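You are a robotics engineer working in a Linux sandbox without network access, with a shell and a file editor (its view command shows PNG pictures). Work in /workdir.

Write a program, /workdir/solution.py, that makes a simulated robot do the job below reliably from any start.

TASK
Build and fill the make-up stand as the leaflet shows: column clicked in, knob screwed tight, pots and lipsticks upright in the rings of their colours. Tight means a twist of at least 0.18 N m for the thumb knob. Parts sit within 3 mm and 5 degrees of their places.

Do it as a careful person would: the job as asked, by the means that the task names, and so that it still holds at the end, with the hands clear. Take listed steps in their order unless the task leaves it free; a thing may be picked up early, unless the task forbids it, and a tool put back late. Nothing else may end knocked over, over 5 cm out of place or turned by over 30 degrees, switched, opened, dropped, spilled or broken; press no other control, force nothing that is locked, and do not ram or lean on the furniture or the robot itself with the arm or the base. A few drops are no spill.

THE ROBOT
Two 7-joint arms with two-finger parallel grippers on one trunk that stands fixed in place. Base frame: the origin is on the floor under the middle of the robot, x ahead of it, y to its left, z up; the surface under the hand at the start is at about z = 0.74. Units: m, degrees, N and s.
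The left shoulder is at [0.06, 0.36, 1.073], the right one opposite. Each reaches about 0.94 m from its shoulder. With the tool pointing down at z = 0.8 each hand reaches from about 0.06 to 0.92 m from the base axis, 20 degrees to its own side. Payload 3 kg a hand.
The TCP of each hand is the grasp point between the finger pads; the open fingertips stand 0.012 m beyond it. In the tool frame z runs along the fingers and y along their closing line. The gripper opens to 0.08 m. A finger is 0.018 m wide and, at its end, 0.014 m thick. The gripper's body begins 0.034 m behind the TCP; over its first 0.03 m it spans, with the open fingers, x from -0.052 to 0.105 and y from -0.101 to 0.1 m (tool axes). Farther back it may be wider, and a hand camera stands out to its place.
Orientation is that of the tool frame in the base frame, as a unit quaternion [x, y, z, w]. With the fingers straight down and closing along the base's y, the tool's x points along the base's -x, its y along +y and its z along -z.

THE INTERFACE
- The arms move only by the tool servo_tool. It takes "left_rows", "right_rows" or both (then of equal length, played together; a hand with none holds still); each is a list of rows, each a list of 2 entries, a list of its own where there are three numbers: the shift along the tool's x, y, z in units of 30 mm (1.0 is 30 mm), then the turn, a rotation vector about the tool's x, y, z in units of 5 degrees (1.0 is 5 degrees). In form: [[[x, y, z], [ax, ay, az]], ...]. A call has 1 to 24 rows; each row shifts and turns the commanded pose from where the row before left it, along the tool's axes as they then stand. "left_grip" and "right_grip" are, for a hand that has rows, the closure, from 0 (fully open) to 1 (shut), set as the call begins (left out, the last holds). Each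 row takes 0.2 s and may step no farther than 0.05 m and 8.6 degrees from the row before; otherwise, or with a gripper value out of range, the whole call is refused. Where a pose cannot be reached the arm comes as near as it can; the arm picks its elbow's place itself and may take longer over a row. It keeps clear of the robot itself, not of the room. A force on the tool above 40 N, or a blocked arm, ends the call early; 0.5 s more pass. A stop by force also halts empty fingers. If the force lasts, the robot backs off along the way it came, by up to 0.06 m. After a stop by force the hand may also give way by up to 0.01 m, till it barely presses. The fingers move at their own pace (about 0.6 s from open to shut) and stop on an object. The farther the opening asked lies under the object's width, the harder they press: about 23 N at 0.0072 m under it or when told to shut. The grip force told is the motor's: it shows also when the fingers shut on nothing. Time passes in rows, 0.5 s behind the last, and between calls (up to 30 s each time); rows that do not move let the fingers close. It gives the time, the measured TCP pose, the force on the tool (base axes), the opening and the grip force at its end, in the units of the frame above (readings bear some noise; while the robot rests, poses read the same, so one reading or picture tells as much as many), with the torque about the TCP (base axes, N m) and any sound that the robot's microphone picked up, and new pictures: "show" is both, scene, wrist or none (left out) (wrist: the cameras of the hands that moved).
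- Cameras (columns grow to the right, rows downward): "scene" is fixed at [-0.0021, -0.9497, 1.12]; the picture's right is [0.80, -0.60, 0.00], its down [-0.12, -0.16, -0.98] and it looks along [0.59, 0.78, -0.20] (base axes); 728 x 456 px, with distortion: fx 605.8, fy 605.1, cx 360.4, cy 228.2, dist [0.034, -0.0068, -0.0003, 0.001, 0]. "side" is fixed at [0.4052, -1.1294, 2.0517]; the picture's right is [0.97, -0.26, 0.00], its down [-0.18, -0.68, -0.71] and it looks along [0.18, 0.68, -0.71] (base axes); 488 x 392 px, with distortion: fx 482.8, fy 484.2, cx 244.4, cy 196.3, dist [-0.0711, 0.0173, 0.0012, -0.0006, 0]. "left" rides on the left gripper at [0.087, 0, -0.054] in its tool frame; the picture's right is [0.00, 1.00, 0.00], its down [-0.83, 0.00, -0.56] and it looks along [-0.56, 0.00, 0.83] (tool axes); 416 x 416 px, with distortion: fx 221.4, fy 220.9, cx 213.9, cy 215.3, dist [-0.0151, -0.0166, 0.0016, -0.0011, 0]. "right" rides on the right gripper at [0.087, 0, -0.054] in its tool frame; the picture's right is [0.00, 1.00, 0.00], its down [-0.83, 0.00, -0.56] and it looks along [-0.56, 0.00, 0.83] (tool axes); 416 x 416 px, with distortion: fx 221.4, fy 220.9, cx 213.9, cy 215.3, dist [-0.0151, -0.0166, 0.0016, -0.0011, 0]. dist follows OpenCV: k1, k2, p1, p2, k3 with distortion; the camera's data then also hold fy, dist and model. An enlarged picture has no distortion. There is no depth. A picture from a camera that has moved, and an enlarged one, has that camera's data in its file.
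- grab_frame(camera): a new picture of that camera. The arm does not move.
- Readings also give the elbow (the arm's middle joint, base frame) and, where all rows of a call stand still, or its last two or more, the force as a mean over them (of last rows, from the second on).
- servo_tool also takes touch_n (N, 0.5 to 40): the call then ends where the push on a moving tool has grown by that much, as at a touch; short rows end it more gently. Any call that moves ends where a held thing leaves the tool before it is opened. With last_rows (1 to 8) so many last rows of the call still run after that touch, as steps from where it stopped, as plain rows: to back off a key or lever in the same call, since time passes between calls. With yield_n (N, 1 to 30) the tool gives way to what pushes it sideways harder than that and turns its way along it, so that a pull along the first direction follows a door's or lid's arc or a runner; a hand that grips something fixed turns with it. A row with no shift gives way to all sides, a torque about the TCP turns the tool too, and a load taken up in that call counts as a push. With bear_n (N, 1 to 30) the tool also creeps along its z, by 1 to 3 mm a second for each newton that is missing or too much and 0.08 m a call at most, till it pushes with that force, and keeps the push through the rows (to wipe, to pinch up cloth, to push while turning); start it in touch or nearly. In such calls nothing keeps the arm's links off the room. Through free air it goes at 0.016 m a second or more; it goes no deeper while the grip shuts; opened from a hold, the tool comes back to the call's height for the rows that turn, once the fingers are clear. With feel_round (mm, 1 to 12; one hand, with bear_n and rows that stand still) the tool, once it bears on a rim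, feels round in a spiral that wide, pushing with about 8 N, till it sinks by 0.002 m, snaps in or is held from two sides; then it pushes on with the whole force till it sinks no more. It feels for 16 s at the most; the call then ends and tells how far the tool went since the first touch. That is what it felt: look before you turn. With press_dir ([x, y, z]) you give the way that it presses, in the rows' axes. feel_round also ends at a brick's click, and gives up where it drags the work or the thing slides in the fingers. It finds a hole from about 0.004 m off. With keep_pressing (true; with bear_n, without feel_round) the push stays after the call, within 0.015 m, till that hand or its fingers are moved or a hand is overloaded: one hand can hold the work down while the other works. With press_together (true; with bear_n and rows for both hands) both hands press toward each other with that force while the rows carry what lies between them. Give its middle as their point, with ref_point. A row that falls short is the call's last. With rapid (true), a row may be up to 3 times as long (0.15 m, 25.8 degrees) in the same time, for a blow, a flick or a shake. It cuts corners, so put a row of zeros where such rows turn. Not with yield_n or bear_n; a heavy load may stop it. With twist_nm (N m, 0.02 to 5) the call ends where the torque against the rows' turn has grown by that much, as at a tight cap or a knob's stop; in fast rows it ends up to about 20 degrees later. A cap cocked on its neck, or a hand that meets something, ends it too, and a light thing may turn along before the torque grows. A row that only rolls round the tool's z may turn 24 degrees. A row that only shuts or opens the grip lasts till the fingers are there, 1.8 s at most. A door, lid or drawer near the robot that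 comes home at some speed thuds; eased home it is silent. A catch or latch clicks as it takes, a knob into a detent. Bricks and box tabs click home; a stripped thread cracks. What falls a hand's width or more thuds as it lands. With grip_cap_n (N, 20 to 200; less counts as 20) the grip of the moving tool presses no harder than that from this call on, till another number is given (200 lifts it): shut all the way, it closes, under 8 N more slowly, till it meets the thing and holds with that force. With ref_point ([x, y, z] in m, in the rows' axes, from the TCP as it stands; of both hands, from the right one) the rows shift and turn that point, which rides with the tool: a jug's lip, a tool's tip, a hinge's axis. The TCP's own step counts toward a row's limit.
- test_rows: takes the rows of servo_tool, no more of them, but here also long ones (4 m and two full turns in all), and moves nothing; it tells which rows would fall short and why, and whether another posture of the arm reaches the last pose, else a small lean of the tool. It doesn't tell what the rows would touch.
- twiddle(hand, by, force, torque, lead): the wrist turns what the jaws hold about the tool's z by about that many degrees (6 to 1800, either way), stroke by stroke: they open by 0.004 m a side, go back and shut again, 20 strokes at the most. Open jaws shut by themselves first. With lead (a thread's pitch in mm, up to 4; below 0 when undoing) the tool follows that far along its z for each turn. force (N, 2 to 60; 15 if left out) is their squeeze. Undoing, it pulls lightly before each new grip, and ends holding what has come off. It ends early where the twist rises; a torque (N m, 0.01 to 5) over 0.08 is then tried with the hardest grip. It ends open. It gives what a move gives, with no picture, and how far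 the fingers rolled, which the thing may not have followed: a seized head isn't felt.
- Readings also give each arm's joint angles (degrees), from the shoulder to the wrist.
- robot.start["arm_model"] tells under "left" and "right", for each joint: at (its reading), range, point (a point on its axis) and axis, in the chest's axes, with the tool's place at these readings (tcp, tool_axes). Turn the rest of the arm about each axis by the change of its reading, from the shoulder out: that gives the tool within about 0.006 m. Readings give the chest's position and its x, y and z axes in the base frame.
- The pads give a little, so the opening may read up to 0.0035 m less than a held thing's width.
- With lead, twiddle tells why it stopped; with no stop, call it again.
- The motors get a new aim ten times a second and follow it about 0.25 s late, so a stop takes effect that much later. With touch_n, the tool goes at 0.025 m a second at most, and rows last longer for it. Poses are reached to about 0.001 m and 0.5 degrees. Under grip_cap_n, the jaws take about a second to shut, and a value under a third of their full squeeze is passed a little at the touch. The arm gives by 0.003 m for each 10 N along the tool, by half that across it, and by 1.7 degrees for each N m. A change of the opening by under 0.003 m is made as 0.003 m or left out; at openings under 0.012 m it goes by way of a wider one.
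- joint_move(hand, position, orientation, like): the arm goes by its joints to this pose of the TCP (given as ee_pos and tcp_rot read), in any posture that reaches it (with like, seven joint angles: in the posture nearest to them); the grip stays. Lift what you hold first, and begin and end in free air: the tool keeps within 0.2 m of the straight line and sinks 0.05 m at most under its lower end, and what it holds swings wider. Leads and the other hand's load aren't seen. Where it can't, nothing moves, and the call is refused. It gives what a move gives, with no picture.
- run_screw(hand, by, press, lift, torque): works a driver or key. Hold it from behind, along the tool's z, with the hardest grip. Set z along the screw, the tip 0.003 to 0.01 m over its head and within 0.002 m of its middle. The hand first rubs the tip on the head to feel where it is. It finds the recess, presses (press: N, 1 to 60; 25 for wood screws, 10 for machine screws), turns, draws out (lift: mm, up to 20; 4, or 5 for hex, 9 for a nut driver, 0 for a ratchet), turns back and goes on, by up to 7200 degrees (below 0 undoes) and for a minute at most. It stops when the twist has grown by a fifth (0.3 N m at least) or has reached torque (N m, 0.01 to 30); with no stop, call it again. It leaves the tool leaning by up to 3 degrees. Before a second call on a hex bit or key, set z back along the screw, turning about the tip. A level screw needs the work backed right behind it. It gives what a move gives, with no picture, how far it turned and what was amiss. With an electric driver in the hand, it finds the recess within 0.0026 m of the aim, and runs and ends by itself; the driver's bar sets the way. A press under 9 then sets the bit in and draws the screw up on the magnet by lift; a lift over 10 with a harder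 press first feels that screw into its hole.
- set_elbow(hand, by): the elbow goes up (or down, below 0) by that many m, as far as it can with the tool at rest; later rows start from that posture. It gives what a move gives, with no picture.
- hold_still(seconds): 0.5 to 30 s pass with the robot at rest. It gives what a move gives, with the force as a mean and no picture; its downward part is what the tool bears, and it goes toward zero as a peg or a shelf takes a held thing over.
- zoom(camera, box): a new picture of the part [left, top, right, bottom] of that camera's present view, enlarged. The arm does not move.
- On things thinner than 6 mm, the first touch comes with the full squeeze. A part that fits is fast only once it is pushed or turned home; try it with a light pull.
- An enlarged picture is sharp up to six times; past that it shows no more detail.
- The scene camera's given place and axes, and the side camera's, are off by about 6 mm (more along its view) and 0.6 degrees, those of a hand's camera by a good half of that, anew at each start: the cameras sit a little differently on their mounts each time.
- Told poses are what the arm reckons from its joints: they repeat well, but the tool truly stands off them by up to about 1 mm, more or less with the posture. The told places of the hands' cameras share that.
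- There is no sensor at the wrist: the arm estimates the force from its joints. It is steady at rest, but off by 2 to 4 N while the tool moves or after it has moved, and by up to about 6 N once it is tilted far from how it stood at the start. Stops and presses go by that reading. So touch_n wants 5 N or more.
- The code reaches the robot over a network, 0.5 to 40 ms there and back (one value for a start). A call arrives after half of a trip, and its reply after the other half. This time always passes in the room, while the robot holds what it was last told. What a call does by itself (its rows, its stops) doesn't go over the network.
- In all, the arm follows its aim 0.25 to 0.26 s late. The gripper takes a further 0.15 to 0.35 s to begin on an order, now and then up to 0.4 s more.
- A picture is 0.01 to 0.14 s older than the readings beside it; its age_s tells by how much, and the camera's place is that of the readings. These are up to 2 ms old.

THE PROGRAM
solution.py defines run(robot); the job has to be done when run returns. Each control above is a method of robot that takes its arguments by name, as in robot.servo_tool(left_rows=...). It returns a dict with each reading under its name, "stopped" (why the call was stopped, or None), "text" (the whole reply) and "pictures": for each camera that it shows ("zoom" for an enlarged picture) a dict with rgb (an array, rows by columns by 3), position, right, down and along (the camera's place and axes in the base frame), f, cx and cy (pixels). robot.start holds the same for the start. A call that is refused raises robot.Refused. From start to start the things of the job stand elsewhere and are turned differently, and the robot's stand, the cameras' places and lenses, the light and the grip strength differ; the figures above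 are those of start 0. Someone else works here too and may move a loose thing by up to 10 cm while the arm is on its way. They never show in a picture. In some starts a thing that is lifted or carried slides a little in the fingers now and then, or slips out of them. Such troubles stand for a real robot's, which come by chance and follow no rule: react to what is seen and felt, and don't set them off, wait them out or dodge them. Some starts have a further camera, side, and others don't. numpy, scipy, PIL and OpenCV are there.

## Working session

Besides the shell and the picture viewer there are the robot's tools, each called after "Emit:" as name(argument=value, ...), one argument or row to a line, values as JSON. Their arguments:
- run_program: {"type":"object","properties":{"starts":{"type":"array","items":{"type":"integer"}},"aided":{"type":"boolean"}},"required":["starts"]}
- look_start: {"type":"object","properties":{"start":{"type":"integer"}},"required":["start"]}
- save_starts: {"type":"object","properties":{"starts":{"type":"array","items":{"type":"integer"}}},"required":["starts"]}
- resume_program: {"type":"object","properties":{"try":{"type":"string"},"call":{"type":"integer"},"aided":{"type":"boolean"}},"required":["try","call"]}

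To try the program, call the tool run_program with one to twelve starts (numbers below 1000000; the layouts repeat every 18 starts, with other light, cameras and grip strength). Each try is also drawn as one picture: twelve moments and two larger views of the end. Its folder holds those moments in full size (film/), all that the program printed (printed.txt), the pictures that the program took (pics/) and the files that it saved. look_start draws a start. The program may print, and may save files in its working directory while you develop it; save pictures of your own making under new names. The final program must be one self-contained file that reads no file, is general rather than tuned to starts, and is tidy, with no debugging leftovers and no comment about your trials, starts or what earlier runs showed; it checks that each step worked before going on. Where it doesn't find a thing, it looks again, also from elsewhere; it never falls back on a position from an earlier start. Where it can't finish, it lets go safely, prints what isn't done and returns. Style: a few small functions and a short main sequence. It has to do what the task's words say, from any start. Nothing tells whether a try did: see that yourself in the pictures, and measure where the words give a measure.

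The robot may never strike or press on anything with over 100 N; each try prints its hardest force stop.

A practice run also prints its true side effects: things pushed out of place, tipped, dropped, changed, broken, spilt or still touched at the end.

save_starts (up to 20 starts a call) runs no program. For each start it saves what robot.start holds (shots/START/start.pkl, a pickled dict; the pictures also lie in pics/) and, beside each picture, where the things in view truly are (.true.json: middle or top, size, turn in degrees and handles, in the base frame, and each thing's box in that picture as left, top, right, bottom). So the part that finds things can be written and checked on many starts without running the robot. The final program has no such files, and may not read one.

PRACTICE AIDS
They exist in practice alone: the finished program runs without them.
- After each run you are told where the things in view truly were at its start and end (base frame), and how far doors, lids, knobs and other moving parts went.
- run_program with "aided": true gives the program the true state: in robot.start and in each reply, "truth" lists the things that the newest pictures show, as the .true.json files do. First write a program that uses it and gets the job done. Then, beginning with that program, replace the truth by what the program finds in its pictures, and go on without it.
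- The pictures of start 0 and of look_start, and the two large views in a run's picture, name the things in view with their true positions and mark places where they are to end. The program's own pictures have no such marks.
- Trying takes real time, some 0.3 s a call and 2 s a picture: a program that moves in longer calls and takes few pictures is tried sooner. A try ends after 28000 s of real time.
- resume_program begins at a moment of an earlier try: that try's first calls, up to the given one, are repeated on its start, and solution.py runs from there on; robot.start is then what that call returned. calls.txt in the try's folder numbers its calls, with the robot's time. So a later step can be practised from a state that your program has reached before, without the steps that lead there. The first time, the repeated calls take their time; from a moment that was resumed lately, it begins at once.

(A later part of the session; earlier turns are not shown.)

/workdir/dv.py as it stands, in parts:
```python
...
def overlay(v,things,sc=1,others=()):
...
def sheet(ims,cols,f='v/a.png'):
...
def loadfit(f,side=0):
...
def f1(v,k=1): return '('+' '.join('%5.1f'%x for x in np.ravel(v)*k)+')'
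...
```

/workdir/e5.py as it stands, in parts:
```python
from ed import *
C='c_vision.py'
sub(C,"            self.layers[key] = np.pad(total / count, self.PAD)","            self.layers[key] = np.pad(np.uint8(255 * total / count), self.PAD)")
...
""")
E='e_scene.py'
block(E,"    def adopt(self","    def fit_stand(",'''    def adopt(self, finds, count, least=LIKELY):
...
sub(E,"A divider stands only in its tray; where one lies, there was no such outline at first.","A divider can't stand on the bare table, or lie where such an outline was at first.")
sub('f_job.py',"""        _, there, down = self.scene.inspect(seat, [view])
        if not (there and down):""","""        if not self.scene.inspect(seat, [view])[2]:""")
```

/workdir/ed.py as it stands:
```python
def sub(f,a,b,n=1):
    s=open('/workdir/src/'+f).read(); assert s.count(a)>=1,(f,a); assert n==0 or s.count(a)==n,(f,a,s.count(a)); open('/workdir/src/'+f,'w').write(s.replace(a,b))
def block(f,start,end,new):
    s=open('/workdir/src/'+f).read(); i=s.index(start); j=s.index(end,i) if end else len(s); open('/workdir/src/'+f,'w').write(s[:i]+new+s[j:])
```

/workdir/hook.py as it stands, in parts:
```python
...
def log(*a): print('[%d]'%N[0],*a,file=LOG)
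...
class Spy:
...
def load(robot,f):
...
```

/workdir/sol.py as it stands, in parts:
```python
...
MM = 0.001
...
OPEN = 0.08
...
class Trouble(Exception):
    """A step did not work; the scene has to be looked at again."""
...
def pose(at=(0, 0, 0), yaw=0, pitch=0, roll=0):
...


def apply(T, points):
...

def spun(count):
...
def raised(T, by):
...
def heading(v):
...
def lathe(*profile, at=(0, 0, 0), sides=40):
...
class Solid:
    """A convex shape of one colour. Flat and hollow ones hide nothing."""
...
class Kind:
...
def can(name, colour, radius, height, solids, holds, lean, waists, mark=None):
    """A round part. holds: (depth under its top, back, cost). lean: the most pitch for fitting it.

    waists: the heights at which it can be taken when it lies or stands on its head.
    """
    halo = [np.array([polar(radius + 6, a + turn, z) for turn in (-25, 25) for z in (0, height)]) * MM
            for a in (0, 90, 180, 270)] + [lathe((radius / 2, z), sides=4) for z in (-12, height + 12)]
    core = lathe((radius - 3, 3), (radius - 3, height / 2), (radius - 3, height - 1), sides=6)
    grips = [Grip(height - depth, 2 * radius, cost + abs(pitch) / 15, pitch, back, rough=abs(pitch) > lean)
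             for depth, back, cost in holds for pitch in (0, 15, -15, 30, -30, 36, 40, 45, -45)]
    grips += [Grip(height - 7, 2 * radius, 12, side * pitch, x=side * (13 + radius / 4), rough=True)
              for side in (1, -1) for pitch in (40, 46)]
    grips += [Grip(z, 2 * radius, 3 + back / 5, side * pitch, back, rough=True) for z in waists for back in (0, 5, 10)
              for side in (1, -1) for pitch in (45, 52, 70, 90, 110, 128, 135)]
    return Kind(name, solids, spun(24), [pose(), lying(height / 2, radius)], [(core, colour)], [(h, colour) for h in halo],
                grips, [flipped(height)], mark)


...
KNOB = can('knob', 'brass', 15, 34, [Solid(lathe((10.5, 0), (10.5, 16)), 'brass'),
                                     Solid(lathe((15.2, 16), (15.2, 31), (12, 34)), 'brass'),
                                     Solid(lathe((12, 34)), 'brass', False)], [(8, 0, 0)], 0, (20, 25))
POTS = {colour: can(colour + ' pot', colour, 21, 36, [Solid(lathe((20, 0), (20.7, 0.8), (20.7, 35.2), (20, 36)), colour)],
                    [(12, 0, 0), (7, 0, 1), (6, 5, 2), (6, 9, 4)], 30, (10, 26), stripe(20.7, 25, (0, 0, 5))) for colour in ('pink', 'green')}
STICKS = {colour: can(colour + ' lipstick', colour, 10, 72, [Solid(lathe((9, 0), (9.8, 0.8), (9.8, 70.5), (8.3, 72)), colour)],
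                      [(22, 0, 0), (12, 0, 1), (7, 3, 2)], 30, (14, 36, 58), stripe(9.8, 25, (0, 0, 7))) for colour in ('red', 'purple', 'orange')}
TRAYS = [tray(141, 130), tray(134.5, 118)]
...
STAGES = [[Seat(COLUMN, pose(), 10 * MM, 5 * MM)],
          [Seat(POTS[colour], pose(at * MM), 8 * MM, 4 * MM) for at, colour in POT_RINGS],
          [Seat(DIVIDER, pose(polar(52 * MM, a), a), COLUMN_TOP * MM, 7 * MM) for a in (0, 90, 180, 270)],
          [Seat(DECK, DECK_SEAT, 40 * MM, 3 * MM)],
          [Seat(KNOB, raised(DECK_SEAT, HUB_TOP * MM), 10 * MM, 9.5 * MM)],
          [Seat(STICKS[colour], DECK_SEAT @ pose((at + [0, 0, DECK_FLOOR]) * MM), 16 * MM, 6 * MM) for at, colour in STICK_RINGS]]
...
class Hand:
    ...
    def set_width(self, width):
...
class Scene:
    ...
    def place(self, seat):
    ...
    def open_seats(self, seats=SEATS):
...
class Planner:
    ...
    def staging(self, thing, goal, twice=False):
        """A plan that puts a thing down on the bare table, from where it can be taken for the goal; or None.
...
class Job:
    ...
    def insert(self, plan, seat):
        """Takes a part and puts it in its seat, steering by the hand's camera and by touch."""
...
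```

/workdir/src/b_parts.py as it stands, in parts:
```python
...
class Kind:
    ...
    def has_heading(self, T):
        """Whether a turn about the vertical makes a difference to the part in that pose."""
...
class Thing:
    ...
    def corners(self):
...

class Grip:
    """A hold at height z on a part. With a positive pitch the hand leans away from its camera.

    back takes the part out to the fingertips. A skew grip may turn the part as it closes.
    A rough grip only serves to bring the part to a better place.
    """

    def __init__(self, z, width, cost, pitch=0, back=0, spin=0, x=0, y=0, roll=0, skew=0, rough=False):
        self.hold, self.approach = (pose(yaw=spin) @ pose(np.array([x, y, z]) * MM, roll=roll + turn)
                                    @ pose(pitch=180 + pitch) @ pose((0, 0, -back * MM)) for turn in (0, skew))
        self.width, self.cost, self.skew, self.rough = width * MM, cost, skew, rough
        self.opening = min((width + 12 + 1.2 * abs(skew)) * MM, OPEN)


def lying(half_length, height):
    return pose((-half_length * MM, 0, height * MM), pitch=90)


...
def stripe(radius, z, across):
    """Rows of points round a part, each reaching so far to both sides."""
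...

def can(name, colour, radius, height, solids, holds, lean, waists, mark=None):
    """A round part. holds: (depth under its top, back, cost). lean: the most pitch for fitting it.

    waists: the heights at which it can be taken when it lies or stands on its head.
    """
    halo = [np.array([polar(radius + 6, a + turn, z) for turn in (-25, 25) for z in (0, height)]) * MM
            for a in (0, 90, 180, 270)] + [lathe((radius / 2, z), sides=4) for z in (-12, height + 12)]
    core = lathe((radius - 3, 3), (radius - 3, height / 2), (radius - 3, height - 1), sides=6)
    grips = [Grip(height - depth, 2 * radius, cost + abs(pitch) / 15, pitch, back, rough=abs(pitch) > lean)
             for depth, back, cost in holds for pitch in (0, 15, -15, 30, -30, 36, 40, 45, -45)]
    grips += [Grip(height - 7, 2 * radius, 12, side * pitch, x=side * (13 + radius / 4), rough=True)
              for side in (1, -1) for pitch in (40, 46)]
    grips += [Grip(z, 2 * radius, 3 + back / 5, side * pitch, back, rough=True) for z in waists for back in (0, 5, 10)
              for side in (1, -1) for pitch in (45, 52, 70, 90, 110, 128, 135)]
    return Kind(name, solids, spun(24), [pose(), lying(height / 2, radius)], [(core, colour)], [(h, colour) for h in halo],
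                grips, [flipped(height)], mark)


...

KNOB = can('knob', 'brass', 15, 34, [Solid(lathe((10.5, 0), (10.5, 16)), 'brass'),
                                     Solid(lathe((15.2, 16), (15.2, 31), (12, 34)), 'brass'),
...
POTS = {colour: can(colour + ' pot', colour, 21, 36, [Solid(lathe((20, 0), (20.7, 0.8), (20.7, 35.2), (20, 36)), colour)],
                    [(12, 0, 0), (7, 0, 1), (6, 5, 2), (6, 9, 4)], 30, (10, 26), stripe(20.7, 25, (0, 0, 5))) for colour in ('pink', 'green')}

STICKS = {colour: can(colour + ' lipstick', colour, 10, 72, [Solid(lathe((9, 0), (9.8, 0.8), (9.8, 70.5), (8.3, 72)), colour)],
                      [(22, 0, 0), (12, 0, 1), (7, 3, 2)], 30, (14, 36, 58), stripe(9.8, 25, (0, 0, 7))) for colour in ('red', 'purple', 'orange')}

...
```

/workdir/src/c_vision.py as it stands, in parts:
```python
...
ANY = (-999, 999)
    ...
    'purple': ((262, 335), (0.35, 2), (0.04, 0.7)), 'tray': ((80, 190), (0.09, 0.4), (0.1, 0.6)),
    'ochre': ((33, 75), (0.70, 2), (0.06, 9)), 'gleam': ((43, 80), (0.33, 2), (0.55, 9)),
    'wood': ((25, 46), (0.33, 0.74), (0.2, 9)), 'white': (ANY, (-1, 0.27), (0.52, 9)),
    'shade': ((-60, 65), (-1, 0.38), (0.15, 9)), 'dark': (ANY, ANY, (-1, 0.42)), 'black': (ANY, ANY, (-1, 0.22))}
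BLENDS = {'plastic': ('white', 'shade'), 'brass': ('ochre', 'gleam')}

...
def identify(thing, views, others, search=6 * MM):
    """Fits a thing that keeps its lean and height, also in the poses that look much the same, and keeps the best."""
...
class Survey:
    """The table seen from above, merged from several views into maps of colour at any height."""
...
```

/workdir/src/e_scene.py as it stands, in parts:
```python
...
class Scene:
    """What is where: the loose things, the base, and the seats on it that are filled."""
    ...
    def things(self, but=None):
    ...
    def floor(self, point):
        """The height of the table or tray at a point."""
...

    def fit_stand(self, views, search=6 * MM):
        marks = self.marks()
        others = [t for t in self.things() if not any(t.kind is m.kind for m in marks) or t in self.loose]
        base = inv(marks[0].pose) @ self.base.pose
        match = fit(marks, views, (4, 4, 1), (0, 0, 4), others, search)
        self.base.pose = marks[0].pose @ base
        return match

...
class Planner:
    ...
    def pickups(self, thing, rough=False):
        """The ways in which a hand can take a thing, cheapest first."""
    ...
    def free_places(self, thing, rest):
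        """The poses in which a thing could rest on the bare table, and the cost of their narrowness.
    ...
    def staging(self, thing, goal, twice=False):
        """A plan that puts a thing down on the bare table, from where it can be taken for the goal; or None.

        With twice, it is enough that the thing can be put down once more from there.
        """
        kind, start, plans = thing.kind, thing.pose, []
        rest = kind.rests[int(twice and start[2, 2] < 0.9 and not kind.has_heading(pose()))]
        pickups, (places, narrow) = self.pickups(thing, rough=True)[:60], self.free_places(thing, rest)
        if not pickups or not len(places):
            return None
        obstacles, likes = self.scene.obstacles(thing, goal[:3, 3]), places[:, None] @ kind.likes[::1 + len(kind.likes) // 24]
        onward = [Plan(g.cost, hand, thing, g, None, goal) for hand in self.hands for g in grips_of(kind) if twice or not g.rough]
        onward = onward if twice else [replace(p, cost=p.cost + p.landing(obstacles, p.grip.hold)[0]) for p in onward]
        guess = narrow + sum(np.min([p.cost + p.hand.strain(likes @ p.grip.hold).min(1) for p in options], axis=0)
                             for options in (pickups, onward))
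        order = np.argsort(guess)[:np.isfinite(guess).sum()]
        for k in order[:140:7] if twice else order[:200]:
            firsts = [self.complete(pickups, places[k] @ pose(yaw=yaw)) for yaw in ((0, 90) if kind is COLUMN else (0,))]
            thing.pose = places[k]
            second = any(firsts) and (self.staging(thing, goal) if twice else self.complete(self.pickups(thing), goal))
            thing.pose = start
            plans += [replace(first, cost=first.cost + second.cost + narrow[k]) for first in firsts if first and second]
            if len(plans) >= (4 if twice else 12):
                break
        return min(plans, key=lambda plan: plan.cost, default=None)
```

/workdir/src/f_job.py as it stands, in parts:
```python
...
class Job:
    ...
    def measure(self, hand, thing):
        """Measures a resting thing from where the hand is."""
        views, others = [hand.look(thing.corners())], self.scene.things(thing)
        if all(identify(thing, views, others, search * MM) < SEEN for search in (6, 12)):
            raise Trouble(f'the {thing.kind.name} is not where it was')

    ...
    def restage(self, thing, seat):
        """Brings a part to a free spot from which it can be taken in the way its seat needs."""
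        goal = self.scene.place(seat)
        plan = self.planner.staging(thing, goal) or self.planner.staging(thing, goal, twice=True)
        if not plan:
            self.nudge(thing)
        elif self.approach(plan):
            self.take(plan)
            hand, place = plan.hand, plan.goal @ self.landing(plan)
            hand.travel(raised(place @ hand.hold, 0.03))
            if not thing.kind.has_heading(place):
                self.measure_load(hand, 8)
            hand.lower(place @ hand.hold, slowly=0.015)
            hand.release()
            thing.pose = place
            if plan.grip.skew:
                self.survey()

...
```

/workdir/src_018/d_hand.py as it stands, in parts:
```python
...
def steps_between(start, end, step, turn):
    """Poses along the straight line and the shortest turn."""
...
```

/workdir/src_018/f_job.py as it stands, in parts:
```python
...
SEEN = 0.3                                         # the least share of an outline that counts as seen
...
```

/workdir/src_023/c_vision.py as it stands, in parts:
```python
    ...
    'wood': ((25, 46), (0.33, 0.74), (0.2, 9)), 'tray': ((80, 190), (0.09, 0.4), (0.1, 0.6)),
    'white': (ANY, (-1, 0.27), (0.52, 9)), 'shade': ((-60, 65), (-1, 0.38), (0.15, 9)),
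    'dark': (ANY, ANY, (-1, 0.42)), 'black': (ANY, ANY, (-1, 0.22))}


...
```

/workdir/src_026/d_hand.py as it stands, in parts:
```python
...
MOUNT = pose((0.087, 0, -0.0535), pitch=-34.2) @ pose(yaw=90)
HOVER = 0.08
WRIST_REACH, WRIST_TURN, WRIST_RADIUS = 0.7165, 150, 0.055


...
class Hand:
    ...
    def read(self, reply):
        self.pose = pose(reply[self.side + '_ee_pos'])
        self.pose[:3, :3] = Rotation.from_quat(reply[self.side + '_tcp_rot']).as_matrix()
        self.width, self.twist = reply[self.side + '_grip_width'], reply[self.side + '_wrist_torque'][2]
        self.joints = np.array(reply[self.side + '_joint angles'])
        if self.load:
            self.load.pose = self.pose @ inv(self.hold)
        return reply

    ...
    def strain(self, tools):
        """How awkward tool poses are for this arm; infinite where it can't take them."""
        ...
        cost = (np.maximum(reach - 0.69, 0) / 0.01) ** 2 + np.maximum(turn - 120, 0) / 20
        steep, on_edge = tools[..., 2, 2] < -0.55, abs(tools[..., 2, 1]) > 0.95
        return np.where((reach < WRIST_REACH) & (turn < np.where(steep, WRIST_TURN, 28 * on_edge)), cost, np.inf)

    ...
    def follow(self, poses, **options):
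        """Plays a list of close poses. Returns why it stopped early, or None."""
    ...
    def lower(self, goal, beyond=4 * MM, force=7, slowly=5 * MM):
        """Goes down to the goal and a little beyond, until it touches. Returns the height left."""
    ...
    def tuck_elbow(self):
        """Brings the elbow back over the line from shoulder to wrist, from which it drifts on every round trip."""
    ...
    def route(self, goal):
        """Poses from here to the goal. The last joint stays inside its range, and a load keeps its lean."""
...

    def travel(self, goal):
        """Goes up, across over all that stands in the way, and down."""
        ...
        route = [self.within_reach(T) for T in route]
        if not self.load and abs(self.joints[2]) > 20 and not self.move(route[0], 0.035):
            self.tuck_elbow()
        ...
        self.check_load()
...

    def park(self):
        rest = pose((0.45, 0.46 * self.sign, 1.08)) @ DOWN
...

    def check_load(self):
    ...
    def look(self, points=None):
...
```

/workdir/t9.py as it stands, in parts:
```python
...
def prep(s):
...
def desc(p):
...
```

```bash
cd /workdir && cat > e6.py <<'EOF'
from ed import *
B='b_parts.py'
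block(B,'class Grip:','def lying(','''class Grip:
    """A hold at height z on a part. With a positive pitch the hand leans away from its camera.

    back takes the part out to the fingertips. A rough grip only serves to bring the part to a better place:
    with a skew it may turn the part as it closes, with a slant it sets the part down leaning.
    """

    def __init__(self, z, width, cost, pitch=0, back=0, spin=0, x=0, y=0, roll=0, skew=0, slant=0, rough=False):
        self.hold, self.approach = (pose(yaw=spin) @ pose(np.array([x, y, z]) * MM, roll=roll + skew * share)
                                    @ pose(pitch=180 + pitch + slant * share) @ pose((0, 0, -back * MM)) for share in (0, 1))
        self.width, self.cost, self.skew, self.slant, self.rough = width * MM, cost, skew, slant, rough
        self.opening = min((width + 12 + 1.2 * abs(skew)) * MM, OPEN)


''')
block(B,'def can(','    halo = [np','''def can(name, colour, radius, height, solids, holds, lean, waists, rock, mark=None):
    """A round part. holds: (depth under its top, back, cost). lean: the most pitch for fitting it.

    waists: the heights at which it can be taken when it lies or stands on its head.
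    rock: the slant from which it surely settles on its foot.
    """
''')
sub(B,"""    grips += [Grip(z, 2 * radius, 3 + back / 5, side * pitch, back, rough=True) for z in waists for back in (0, 5, 10)
              for side in (1, -1) for pitch in (45, 52, 70, 90, 110, 128, 135)]
""","""    grips += [Grip(z, 2 * radius, 3 + (back + slant) / 5, side * pitch, back, slant=side * slant, rough=True)
              for z in waists for back in (0, 6) for side in (1, -1) for slant in {0, rock}
              for pitch in (30, 45, 52, 70, 90, 110, 118, 128, 135)]
""")
block(B,"KNOB = can(","POTS = ","""KNOB = can('knob', 'brass', 15, 34, [Solid(lathe((10.5, 0), (10.5, 13)), 'metal'),
                                     Solid(lathe((11, 13), (15.2, 17), (15.2, 31), (12.3, 34)), 'metal'),
                                     Solid(lathe((12.3, 34)), 'metal', False)], [(8, 0, 0)], 0, (20, 25), 15)

""")
sub(B,"30, (10, 26), stripe(20.7, 25, (0, 0, 5))) for colour in ('pink', 'green')}","30, (10, 26), 20, stripe(20.7, 25, (0, 0, 5)))\n        for colour in ('pink', 'green')}")
sub(B,"30, (14, 36, 58), stripe(9.8, 25, (0, 0, 7))) for colour in ('red', 'purple', 'orange')}","30, (14, 36, 58), 0, stripe(9.8, 25, (0, 0, 7)))\n          for colour in ('red', 'purple', 'orange')}")
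C='c_vision.py'
sub(C,"'gleam': ((43, 80), (0.33, 2), (0.55, 9)),\n    'wood'","'gleam': ((43, 80), (0.33, 2), (0.55, 9)),\n    'amber': ((20, 45), (0.80, 2), (0.06, 9)), 'wood'")
sub(C," 'white': (ANY, (-1, 0.27), (0.52, 9)),\n    'shade': ((-60, 65), (-1, 0.38), (0.15, 9)), 'dark'","\n    'white': (ANY, (-1, 0.27), (0.52, 9)), 'shade': ((-60, 65), (-1, 0.38), (0.15, 9)),\n    'dark'")
sub(C,"'brass': ('ochre', 'gleam')}","'brass': ('ochre', 'gleam'), 'metal': ('brass', 'amber')}")
E='e_scene.py'
sub(E,"    def fit_stand(self",'''    def refit(self, thing, views):
        """Fits a loose thing where it is expected; if that is poor, in every way in which it can rest there."""
        kind, middle, others = thing.kind, thing.middle(), self.things(thing)
        best = identify(thing, views, others), thing.pose
        for rest in kind.rests if best[0] < 0.5 else []:
            for T in [pose(yaw=yaw) @ rest for yaw in range(0, 180 if kind.has_heading(rest) else 1, 20)]:
                trial = Thing(kind, pose((*(middle - apply(T, kind.middle()))[:2], self.floor(middle))) @ T)
                best = max(best, (identify(trial, views, others, 12 * MM) - 0.1, trial.pose), key=lambda pair: pair[0])
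        match, thing.pose = best
        return match

    def fit_stand(self''')
sub(E,"""        pickups, (places, narrow) = self.pickups(thing, rough=True)[:60], self.free_places(thing, rest)
""","""        pickups = [p for p in self.pickups(thing, rough=True) if (rest @ spun(4) @ p.grip.hold)[:, 2, 2].min() < STEEP][:60]
        places, narrow = self.free_places(thing, rest)
""")
D='d_hand.py'
sub(D,"tools[..., 2, 2] < -0.55,","tools[..., 2, 2] < STEEP,")
sub(D,"HOVER = 0.08\n","HOVER = 0.08\nSTEEP = -0.55                                      # the upward part of a tool axis that still counts as pointing down\n")
sub(D,"        self.joints = np.array(reply[self.side + '_joint angles'])\n","        self.joints, self.elbow = np.array(reply[self.side + '_joint angles']), reply[self.side + '_elbow']\n")
block(D,"        if not self.load and abs(self.joints[2]) > 20","    def park(self)",'''        route.append(goal)
        for leg in np.array_split(route, 1 + len(route) // 14):
            if self.elbow[1] > 0.45 or abs(self.joints[2]) > 20 and not self.load:
                self.glide([raised(leg[0], 0.02 * bool(self.load))])
                self.tuck_elbow()
            self.glide(leg)

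''')
sub(D,"    def travel(self, goal):",'''    def glide(self, corners):
        stopped = self.follow([T for a, b in zip([self.pose, *corners], corners) for T in steps_between(a, b, 0.035, 8)])
        self.check_load()
        if stopped or norm(self.pose[:3, 3] - corners[-1][:3, 3]) > 0.02:
            raise Trouble(f'the {self.side} hand did not get there')

    def travel(self, goal):''')
F='f_job.py'
sub(F,"""        views, others = [hand.look(thing.corners())], self.scene.things(thing)
        if all(identify(thing, views, others, search * MM) < SEEN for search in (6, 12)):""","""        if self.scene.refit(thing, [hand.look(thing.corners())]) < SEEN:""")
sub(F,"            if not thing.kind.has_heading(place):\n","            if not (thing.kind.has_heading(place) or plan.grip.slant):\n")
sub(F,"hand.lower(place @ hand.hold, slowly=0.015)","hand.lower(place @ hand.hold, slowly=0.015)")
EOF
python3 e6.py && ./build.sh && cat > t37.py <<'EOF'
# close-up refits on logged pictures
from dv import *
import glob,sys
ims=[]
for f in [f'runs/027_start186/fit_{n}_knob.pkl' for n in (445,477,560,574,639,669,720,749,801,831)]+[f'runs/027_start195/fit_{n}_knob.pkl' for n in (484,520)]:
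    v,A,O,D=loadfit(f); sc=Scene(); sc.loose=O; t=Thing(A[0].kind,D['before']); t0=time.time(); m=sc.refit(t,[v])
    print(f[-12:-9],'%.2f'%m,f1(t.middle(),1000),'%.2f'%t.pose[2,2],'%.0f'%heading(t.pose[:3,2]),'%.1fs'%(time.time()-t0)); ims.append(cv2.resize(overlay(v,[t],1,O),(250,250),interpolation=cv2.INTER_AREA))
sheet(ims,6)
EOF
python3 t37.py
```

```text
445 0.51 (745.4 225.2 762.1) 0.00 -58 0.1s
477 0.45 (764.8 230.2 762.0) 0.00 -57 2.3s
560 0.60 (765.2 229.3 762.1) -0.00 -56 0.1s
574 0.66 (858.4 122.0 755.1) -0.00 -159 0.2s
639 0.55 (859.7 118.9 755.0) 0.00 -153 2.2s
669 0.67 (858.1 119.8 755.0) 0.00 -156 2.4s
720 0.64 (858.3 119.3 755.0) -0.00 -156 2.2s
749 0.57 (859.9 119.0 755.0) -0.00 -157 2.5s
801 0.57 (859.9 119.0 755.0) -0.00 -159 2.1s
831 0.55 (859.7 118.7 755.0) 0.00 -157 2.4s
484 0.71 (736.1 320.2 764.0) 1.00 -1 0.1s
520 0.87 (721.5 381.2 764.0) -1.00 37 0.2s
```

View /workdir/v/a.png

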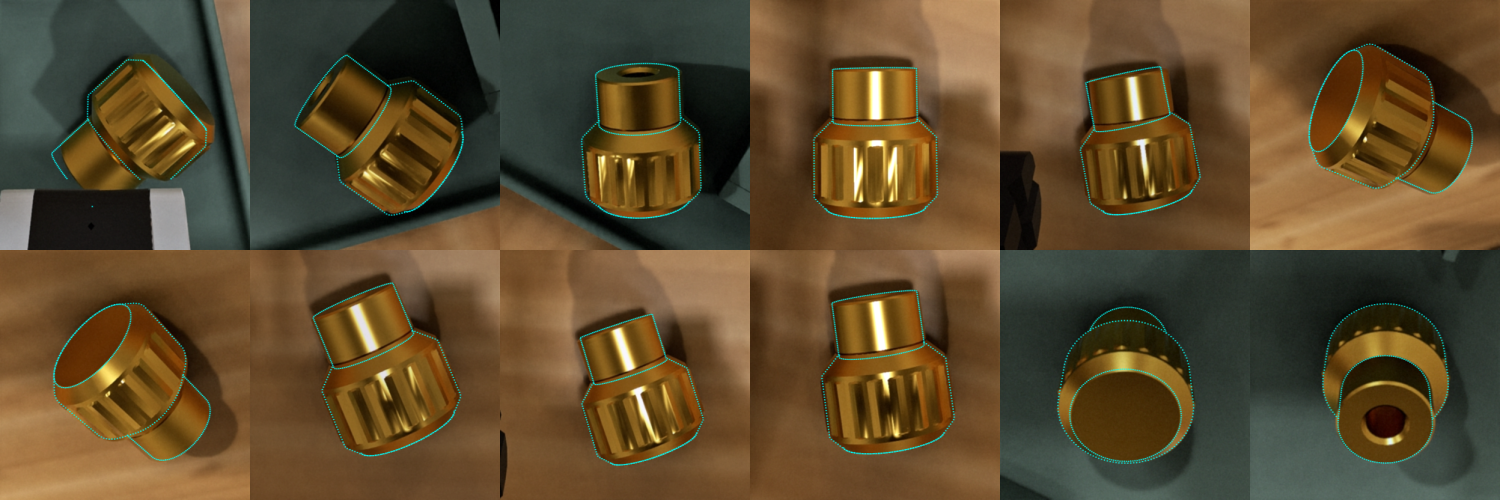

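```bash
cd /workdir && cat > t38.py <<'EOF'
from dv import *
import glob,sys,re,collections
M=collections.defaultdict(list)
for d in sorted(glob.glob('runs/02[37]*'))[int(sys.argv[1])::2]:
  for l in open(d+'/log.txt'):
    m=re.match(r'\[(\d+)\] (fit|failed) (\w+) m(\S+)',l)
    if not m or m[3] in('base','deck') and 0: continue
    if m[3]=='base' or (m[3]=='deck' and int(m[1])>0 and len(pickle.load(open(f'{d}/fit_{int(m[1]):03d}_deck.pkl','rb'))['after'])==1 and pickle.load(open(f'{d}/fit_{int(m[1]):03d}_deck.pkl','rb'))['before'][2,3]>.8): continue
    M[m[3]].append(float(m[4]))
    if float(m[4])>.55 and m[3]!='knob' or d[-3:] in('186','195') and m[3]=='knob': continue
    v,A,O,D=loadfit(f'{d}/fit_{int(m[1]):03d}_{m[3]}.pkl'); sc=Scene(); sc.loose=O; t=Thing(A[0].kind,D['before']); q=sc.refit(t,[v])
    dp=norm(t.middle()-A[0].middle())*1000; da=np.degrees(np.arccos(min(1,t.pose[:3,2]@A[0].pose[:3,2])))
    if dp>1 or da>3 or q<.45: print(d[-3:],m[1],m[2],m[3],m[4],'->%.2f'%q,'%.1fmm %.0fdeg'%(dp,da))
print({k:np.percentile(v,[0,10,50]).round(2).tolist() for k,v in M.items()})
EOF
cat > t39.py <<'EOF'
# staging plans for fallen parts
from t9 import *
rng=np.random.default_rng(int(sys.argv[1]))
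for s in (6,9,15,2)[int(sys.argv[1])::2]:
  for stage,kind in ((4,KNOB),(1,POTS['green']),(5,STICKS['red'])):
    sc,H,PL=prep(s)
    for st in STAGES[:stage]:
        for seat in st: sc.filled.append(seat); sc.loose.remove([t for t in sc.loose if t.kind is seat.kind][0])
    t=[t for t in sc.loose if t.kind is kind][0]; seat=[q for q in STAGES[stage] if q.kind is kind][0]; out=[]; t0=time.time()
    room=sc.room(t,sc.table); trays=[x for x in sc.loose if x.kind in TRAYS]; sc.loose=[x for x in sc.loose if x not in trays]; room=sc.room(t,sc.table); sc.loose+=trays
    spots=Survey.GRID[(room>.035)&(Survey.GRID[...,0]<.88)&(abs(Survey.GRID[...,1]-(.3 if kind is KNOB else -.2))<.22)]
    for k in range(6):
        p=spots[rng.integers(len(spots))]; rest=kind.rests[1] if k<4 else kind.twins[0]
        t.pose=pose((*p,sc.floor(np.r_[p,0])),rng.uniform(0,360))@rest
        P=PL.staging(t,sc.place(seat)); tw=not P; P=P or PL.staging(t,sc.place(seat),True)
        out.append(('U' if k>3 else 'L')+'2'*tw+(' '+desc(P)+'>%.0f'%np.degrees(np.arccos(-(P.goal@P.grip.hold)[2,2])) if P else ' none'+f1(p,100)))
    print(s,kind.name,'%.0fs'%(time.time()-t0),' | '.join(out))
EOF
export OMP_NUM_THREADS=1; (python3 t38.py 0; python3 t39.py 0) > v/o1.txt 2>&1 & (python3 t38.py 1; python3 t39.py 1) > v/o2.txt 2>&1; wait; cat v/o1.txt v/o2.txt
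```

```text
Still running in the background as job /tmp/bash_jobs.1000/79869f1f5fba (pid 29962).
```

```bash
cd /workdir && cat v/o1.txt v/o2.txt
```

```text
144 112 fit pot 0.44 ->0.43 0.1mm 0deg
146 67 failed column 0.23 ->0.19 74.2mm 2deg
146 106 failed column 0.29 ->0.27 0.2mm 0deg
146 142 fit column 0.36 ->0.36 0.0mm 0deg
152 391 fit divider 0.36 ->0.36 0.0mm 0deg
152 428 fit divider 0.38 ->0.38 0.0mm 0deg
152 466 failed divider 0.20 ->0.20 0.1mm 0deg
152 502 failed divider 0.26 ->0.26 0.0mm 0deg
152 536 fit divider 0.33 ->0.33 0.1mm 0deg
152 575 failed divider 0.24 ->0.24 0.4mm 0deg
152 611 failed divider 0.24 ->0.24 0.0mm 0deg
152 644 fit divider 0.35 ->0.35 0.1mm 0deg
152 683 failed divider 0.22 ->0.12 0.8mm 1deg
152 720 failed divider 0.23 ->0.21 0.3mm 0deg
152 755 failed divider 0.26 ->0.26 0.0mm 0deg
152 790 failed divider 0.27 ->0.28 0.0mm 0deg
152 829 fit divider 0.33 ->0.28 0.1mm 0deg
152 866 failed divider 0.29 ->0.29 0.2mm 0deg
152 900 failed divider 0.23 ->0.23 0.0mm 0deg
152 936 fit divider 0.38 ->0.38 0.1mm 0deg
158 561 failed deck 0.20 ->0.20 0.1mm 0deg
158 589 failed deck 0.17 ->0.17 0.0mm 0deg
158 617 failed deck 0.07 ->0.07 0.1mm 0deg
158 645 failed deck 0.14 ->0.14 0.0mm 0deg
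158 675 failed deck 0.17 ->0.17 0.0mm 0deg
158 705 failed deck 0.11 ->0.11 0.0mm 0deg
158 735 failed deck 0.16 ->0.16 0.0mm 0deg
158 766 failed deck 0.23 ->0.23 0.0mm 0deg
158 794 failed deck 0.12 ->0.13 0.0mm 0deg
158 822 failed deck 0.13 ->0.13 0.0mm 0deg
158 851 failed deck 0.18 ->0.18 0.1mm 0deg
158 880 failed deck 0.06 ->0.06 0.9mm 0deg
158 910 failed deck 0.19 ->0.20 0.0mm 0deg
158 938 failed deck 0.19 ->0.19 0.0mm 0deg
158 967 failed deck 0.06 ->0.07 0.1mm 0deg
158 997 failed deck 0.21 ->0.21 0.0mm 0deg
158 1026 failed deck 0.17 ->0.17 0.0mm 0deg
183 212 fit pot 0.45 ->0.44 0.0mm 0deg
183 358 fit divider 0.38 ->0.37 0.0mm 0deg
183 387 failed divider 0.12 ->0.26 3.2mm 0deg
183 415 fit divider 0.41 ->0.40 1.4mm 0deg
{'column': [0.23, 0.47, 0.57], 'pot': [0.44, 0.52, 0.76], 'divider': [0.12, 0.26, 0.76], 'deck': [0.06, 0.09, 0.19], 'knob': [0.11, 0.2, 0.41], 'lipstick': [0.55, 0.61, 0.84]}
6 knob 126s L l11.1/t38>52 | L2 l16.5/t0>0 | L2 none( 59.8  19.4) | L l14.3/t23s15>52 | U2 none( 73.6  11.4) | U2 none( 76.6  11.4)
6 green pot 212s L r14.8/t18s20>52 | L2 r12.5/t38>142 | L r15.3/t18s20>52 | L2 r14.3/t15>180 | U2 r21.3/t32s20>142 | U2 r18.3/t25s20>135
6 red lipstick 55s L2 none( 61.8 -28.4) | L2 none( 72.2 -18.2) | L r12.0/t44>46 | L2 none( 63.4 -37.8) | U2 none( 69.0 -18.0) | U2 none( 80.4   1.4)
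15 knob 119s L l8.4/t23s15>52 | L l12.6/t46>46 | L2 none( 83.4  22.0) | L2 l13.3/t0>180 | U2 l20.9/t30s15>135 | U2 l19.9/t30s15>135
15 green pot 200s L r21.1/t23s20>52 | L2 r15.8/t20>160 | L2 none( 78.2 -34.4) | L2 r14.8/t20>160 | U2 r18.1/t25s20>135 | U2 l17.5/t32s20>142
15 red lipstick 81s L2 r21.5/t0>0 | L2 none( 85.8 -28.6) | L r12.0/t50>40 | L r12.0/t50>40 | U2 none( 71.8 -36.8) | U2 none( 68.2 -12.4)
145 337 fit divider 0.42 ->0.41 0.2mm 0deg
145 364 fit divider 0.40 ->0.41 0.0mm 0deg
145 410 failed knob 0.18 ->0.16 3.4mm 90deg
151 39 fit column 0.44 ->0.44 0.0mm 0deg
151 43 fit column 0.42 ->0.41 0.0mm 0deg
151 152 fit pot 0.44 ->0.42 0.0mm 0deg
151 379 failed deck 0.04 ->0.04 0.1mm 0deg
184 150 fit pot 0.40 ->0.40 0.0mm 0deg
184 285 fit divider 0.37 ->0.39 0.0mm 0deg
189 247 fit pot 0.45 ->0.44 0.0mm 0deg
195 367 failed divider 0.00 ->0.90 26.7mm 3deg
{'column': [0.42, 0.47, 0.57], 'pot': [0.4, 0.54, 0.69], 'divider': [0.0, 0.47, 0.78], 'deck': [0.04, 0.5, 0.78], 'knob': [0.18, 0.53, 0.71], 'lipstick': [0.54, 0.68, 0.81]}
9 knob 127s L2 l18.9/t0>0 | L l8.6/t30s15>45 | L l8.6/t30s15>45 | L l8.6/t30s15>45 | U2 l22.4/t30s15>135 | U2 l21.7/t30s15>135
9 green pot 159s L r10.7/t45>45 | L r7.2/t54>36 | L2 r27.3/t25>160 | L r11.8/t18s20>52 | U2 r17.5/t50s20>20 | U2 r17.7/t42s20>28
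9 red lipstick 81s L2 none( 85.8 -30.8) | L r12.3/t50>40 | L r12.0/t50>40 | L2 r20.8/t0>0 | U2 none( 82.2   0.0) | U2 none( 87.0 -10.6)
2 knob 156s L2 l16.7/t20>160 | L l10.0/t45s15>30 | L l14.5/t44>46 | L2 l15.3/t0>0 | U2 l20.7/t30s15>135 | U2 l20.7/t30s15>135
2 green pot 143s L r15.8/t18s20>52 | L r14.7/t55>36 | L2 r13.0/t0>180 | L r8.5/t45>45 | U2 r16.3/t50s20>20 | U2 r16.3/t50s20>20
2 red lipstick 75s L2 r21.4/t0>0 | L2 none( 77.4  -2.8) | L r17.8/t46>46 | L r16.4/t52>40 | U2 none( 82.8 -20.0) | U2 none( 83.4 -23.2)
```

```bash
cd /workdir && python3 - <<'EOF'
from ed import *
sub('b_parts.py',"""    return Kind(name, solids, spun(24),""","""    grips += [Grip(height / 2, height, 8, back=back, roll=roll, rough=True) for roll in (90, -90) for back in (0, 6)]
    return Kind(name, solids, spun(24),""")
EOF
./build.sh; cat > drop.py <<'EOF'
# dev: drop parts on purpose
import sys,os; sys.path.insert(0,'/workdir')
import hook, sol, numpy as np
from sol import *
PLANS=[['pot','knob','lipstick'],['divider','lipstick'],['column','pot','deck'],['knob','lipstick','lipstick'],['pot','divider','knob'],['deck','lipstick'],['divider','divider'],['pot','pot','lipstick'],['column','divider','knob'],['pot','deck','knob']]
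def run(robot):
    s=int(os.getcwd().split('start')[-1]) if 'start' in os.getcwd() else int(abs(robot.start['left_ee_pos'][0])*1e4)
    rng=np.random.default_rng(s); todo=list(PLANS[s%10]); armed=[None]; hook.log('DROPS',todo); sol.PATIENCE=4
    G=Job.grasp
    def grasp(job,plan):
        G(job,plan); k=plan.thing.kind.name.split()[-1]; left=len([q for q in job.scene.open_seats() if q.kind.name.split()[-1]==k]); armed[0]=None
        if k in todo and not plan.grip.rough and rng.random()<todo.count(k)/max(left,1): todo.remove(k); armed[0]=int(rng.uniform(6,14) if rng.random()<.45 else rng.uniform(14,26))
    Job.grasp=grasp; F=Hand.follow
    def follow(h,poses,**o):
        if armed[0] is not None and h.load and not o:
            if armed[0]<len(poses) or h.pose[2,3]>poses[-1][2,3]+.005 and norm(h.pose[:2,3]-poses[-1][:2,3])<.02:
                k=max(armed[0] if armed[0]<len(poses) else 0,0); armed[0]=None
                if k: F(h,poses[:k])
                hook.log('DROP',h.load.kind.name,hook.f1(h.load.middle(),1000)); F(h,(poses[k:k+2] or [h.pose]),**{h.side+'_grip':float(np.clip(1-(h.width+.005)/.08,0,1))}); h.set_width(0); return 'left the tool'
            armed[0]-=len(poses)
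        return F(h,poses,**o)
    Hand.follow=follow
    sol.run(hook.Spy(robot))
EOF
cp drop.py solution.py; python3 -c "import sys; sys.argv=['x']; import os; os.chdir('/tmp'); sys.path.insert(0,'/workdir'); import drop"; rm -rf src_028; cp -r src src_028
```

```text
(no output)
```

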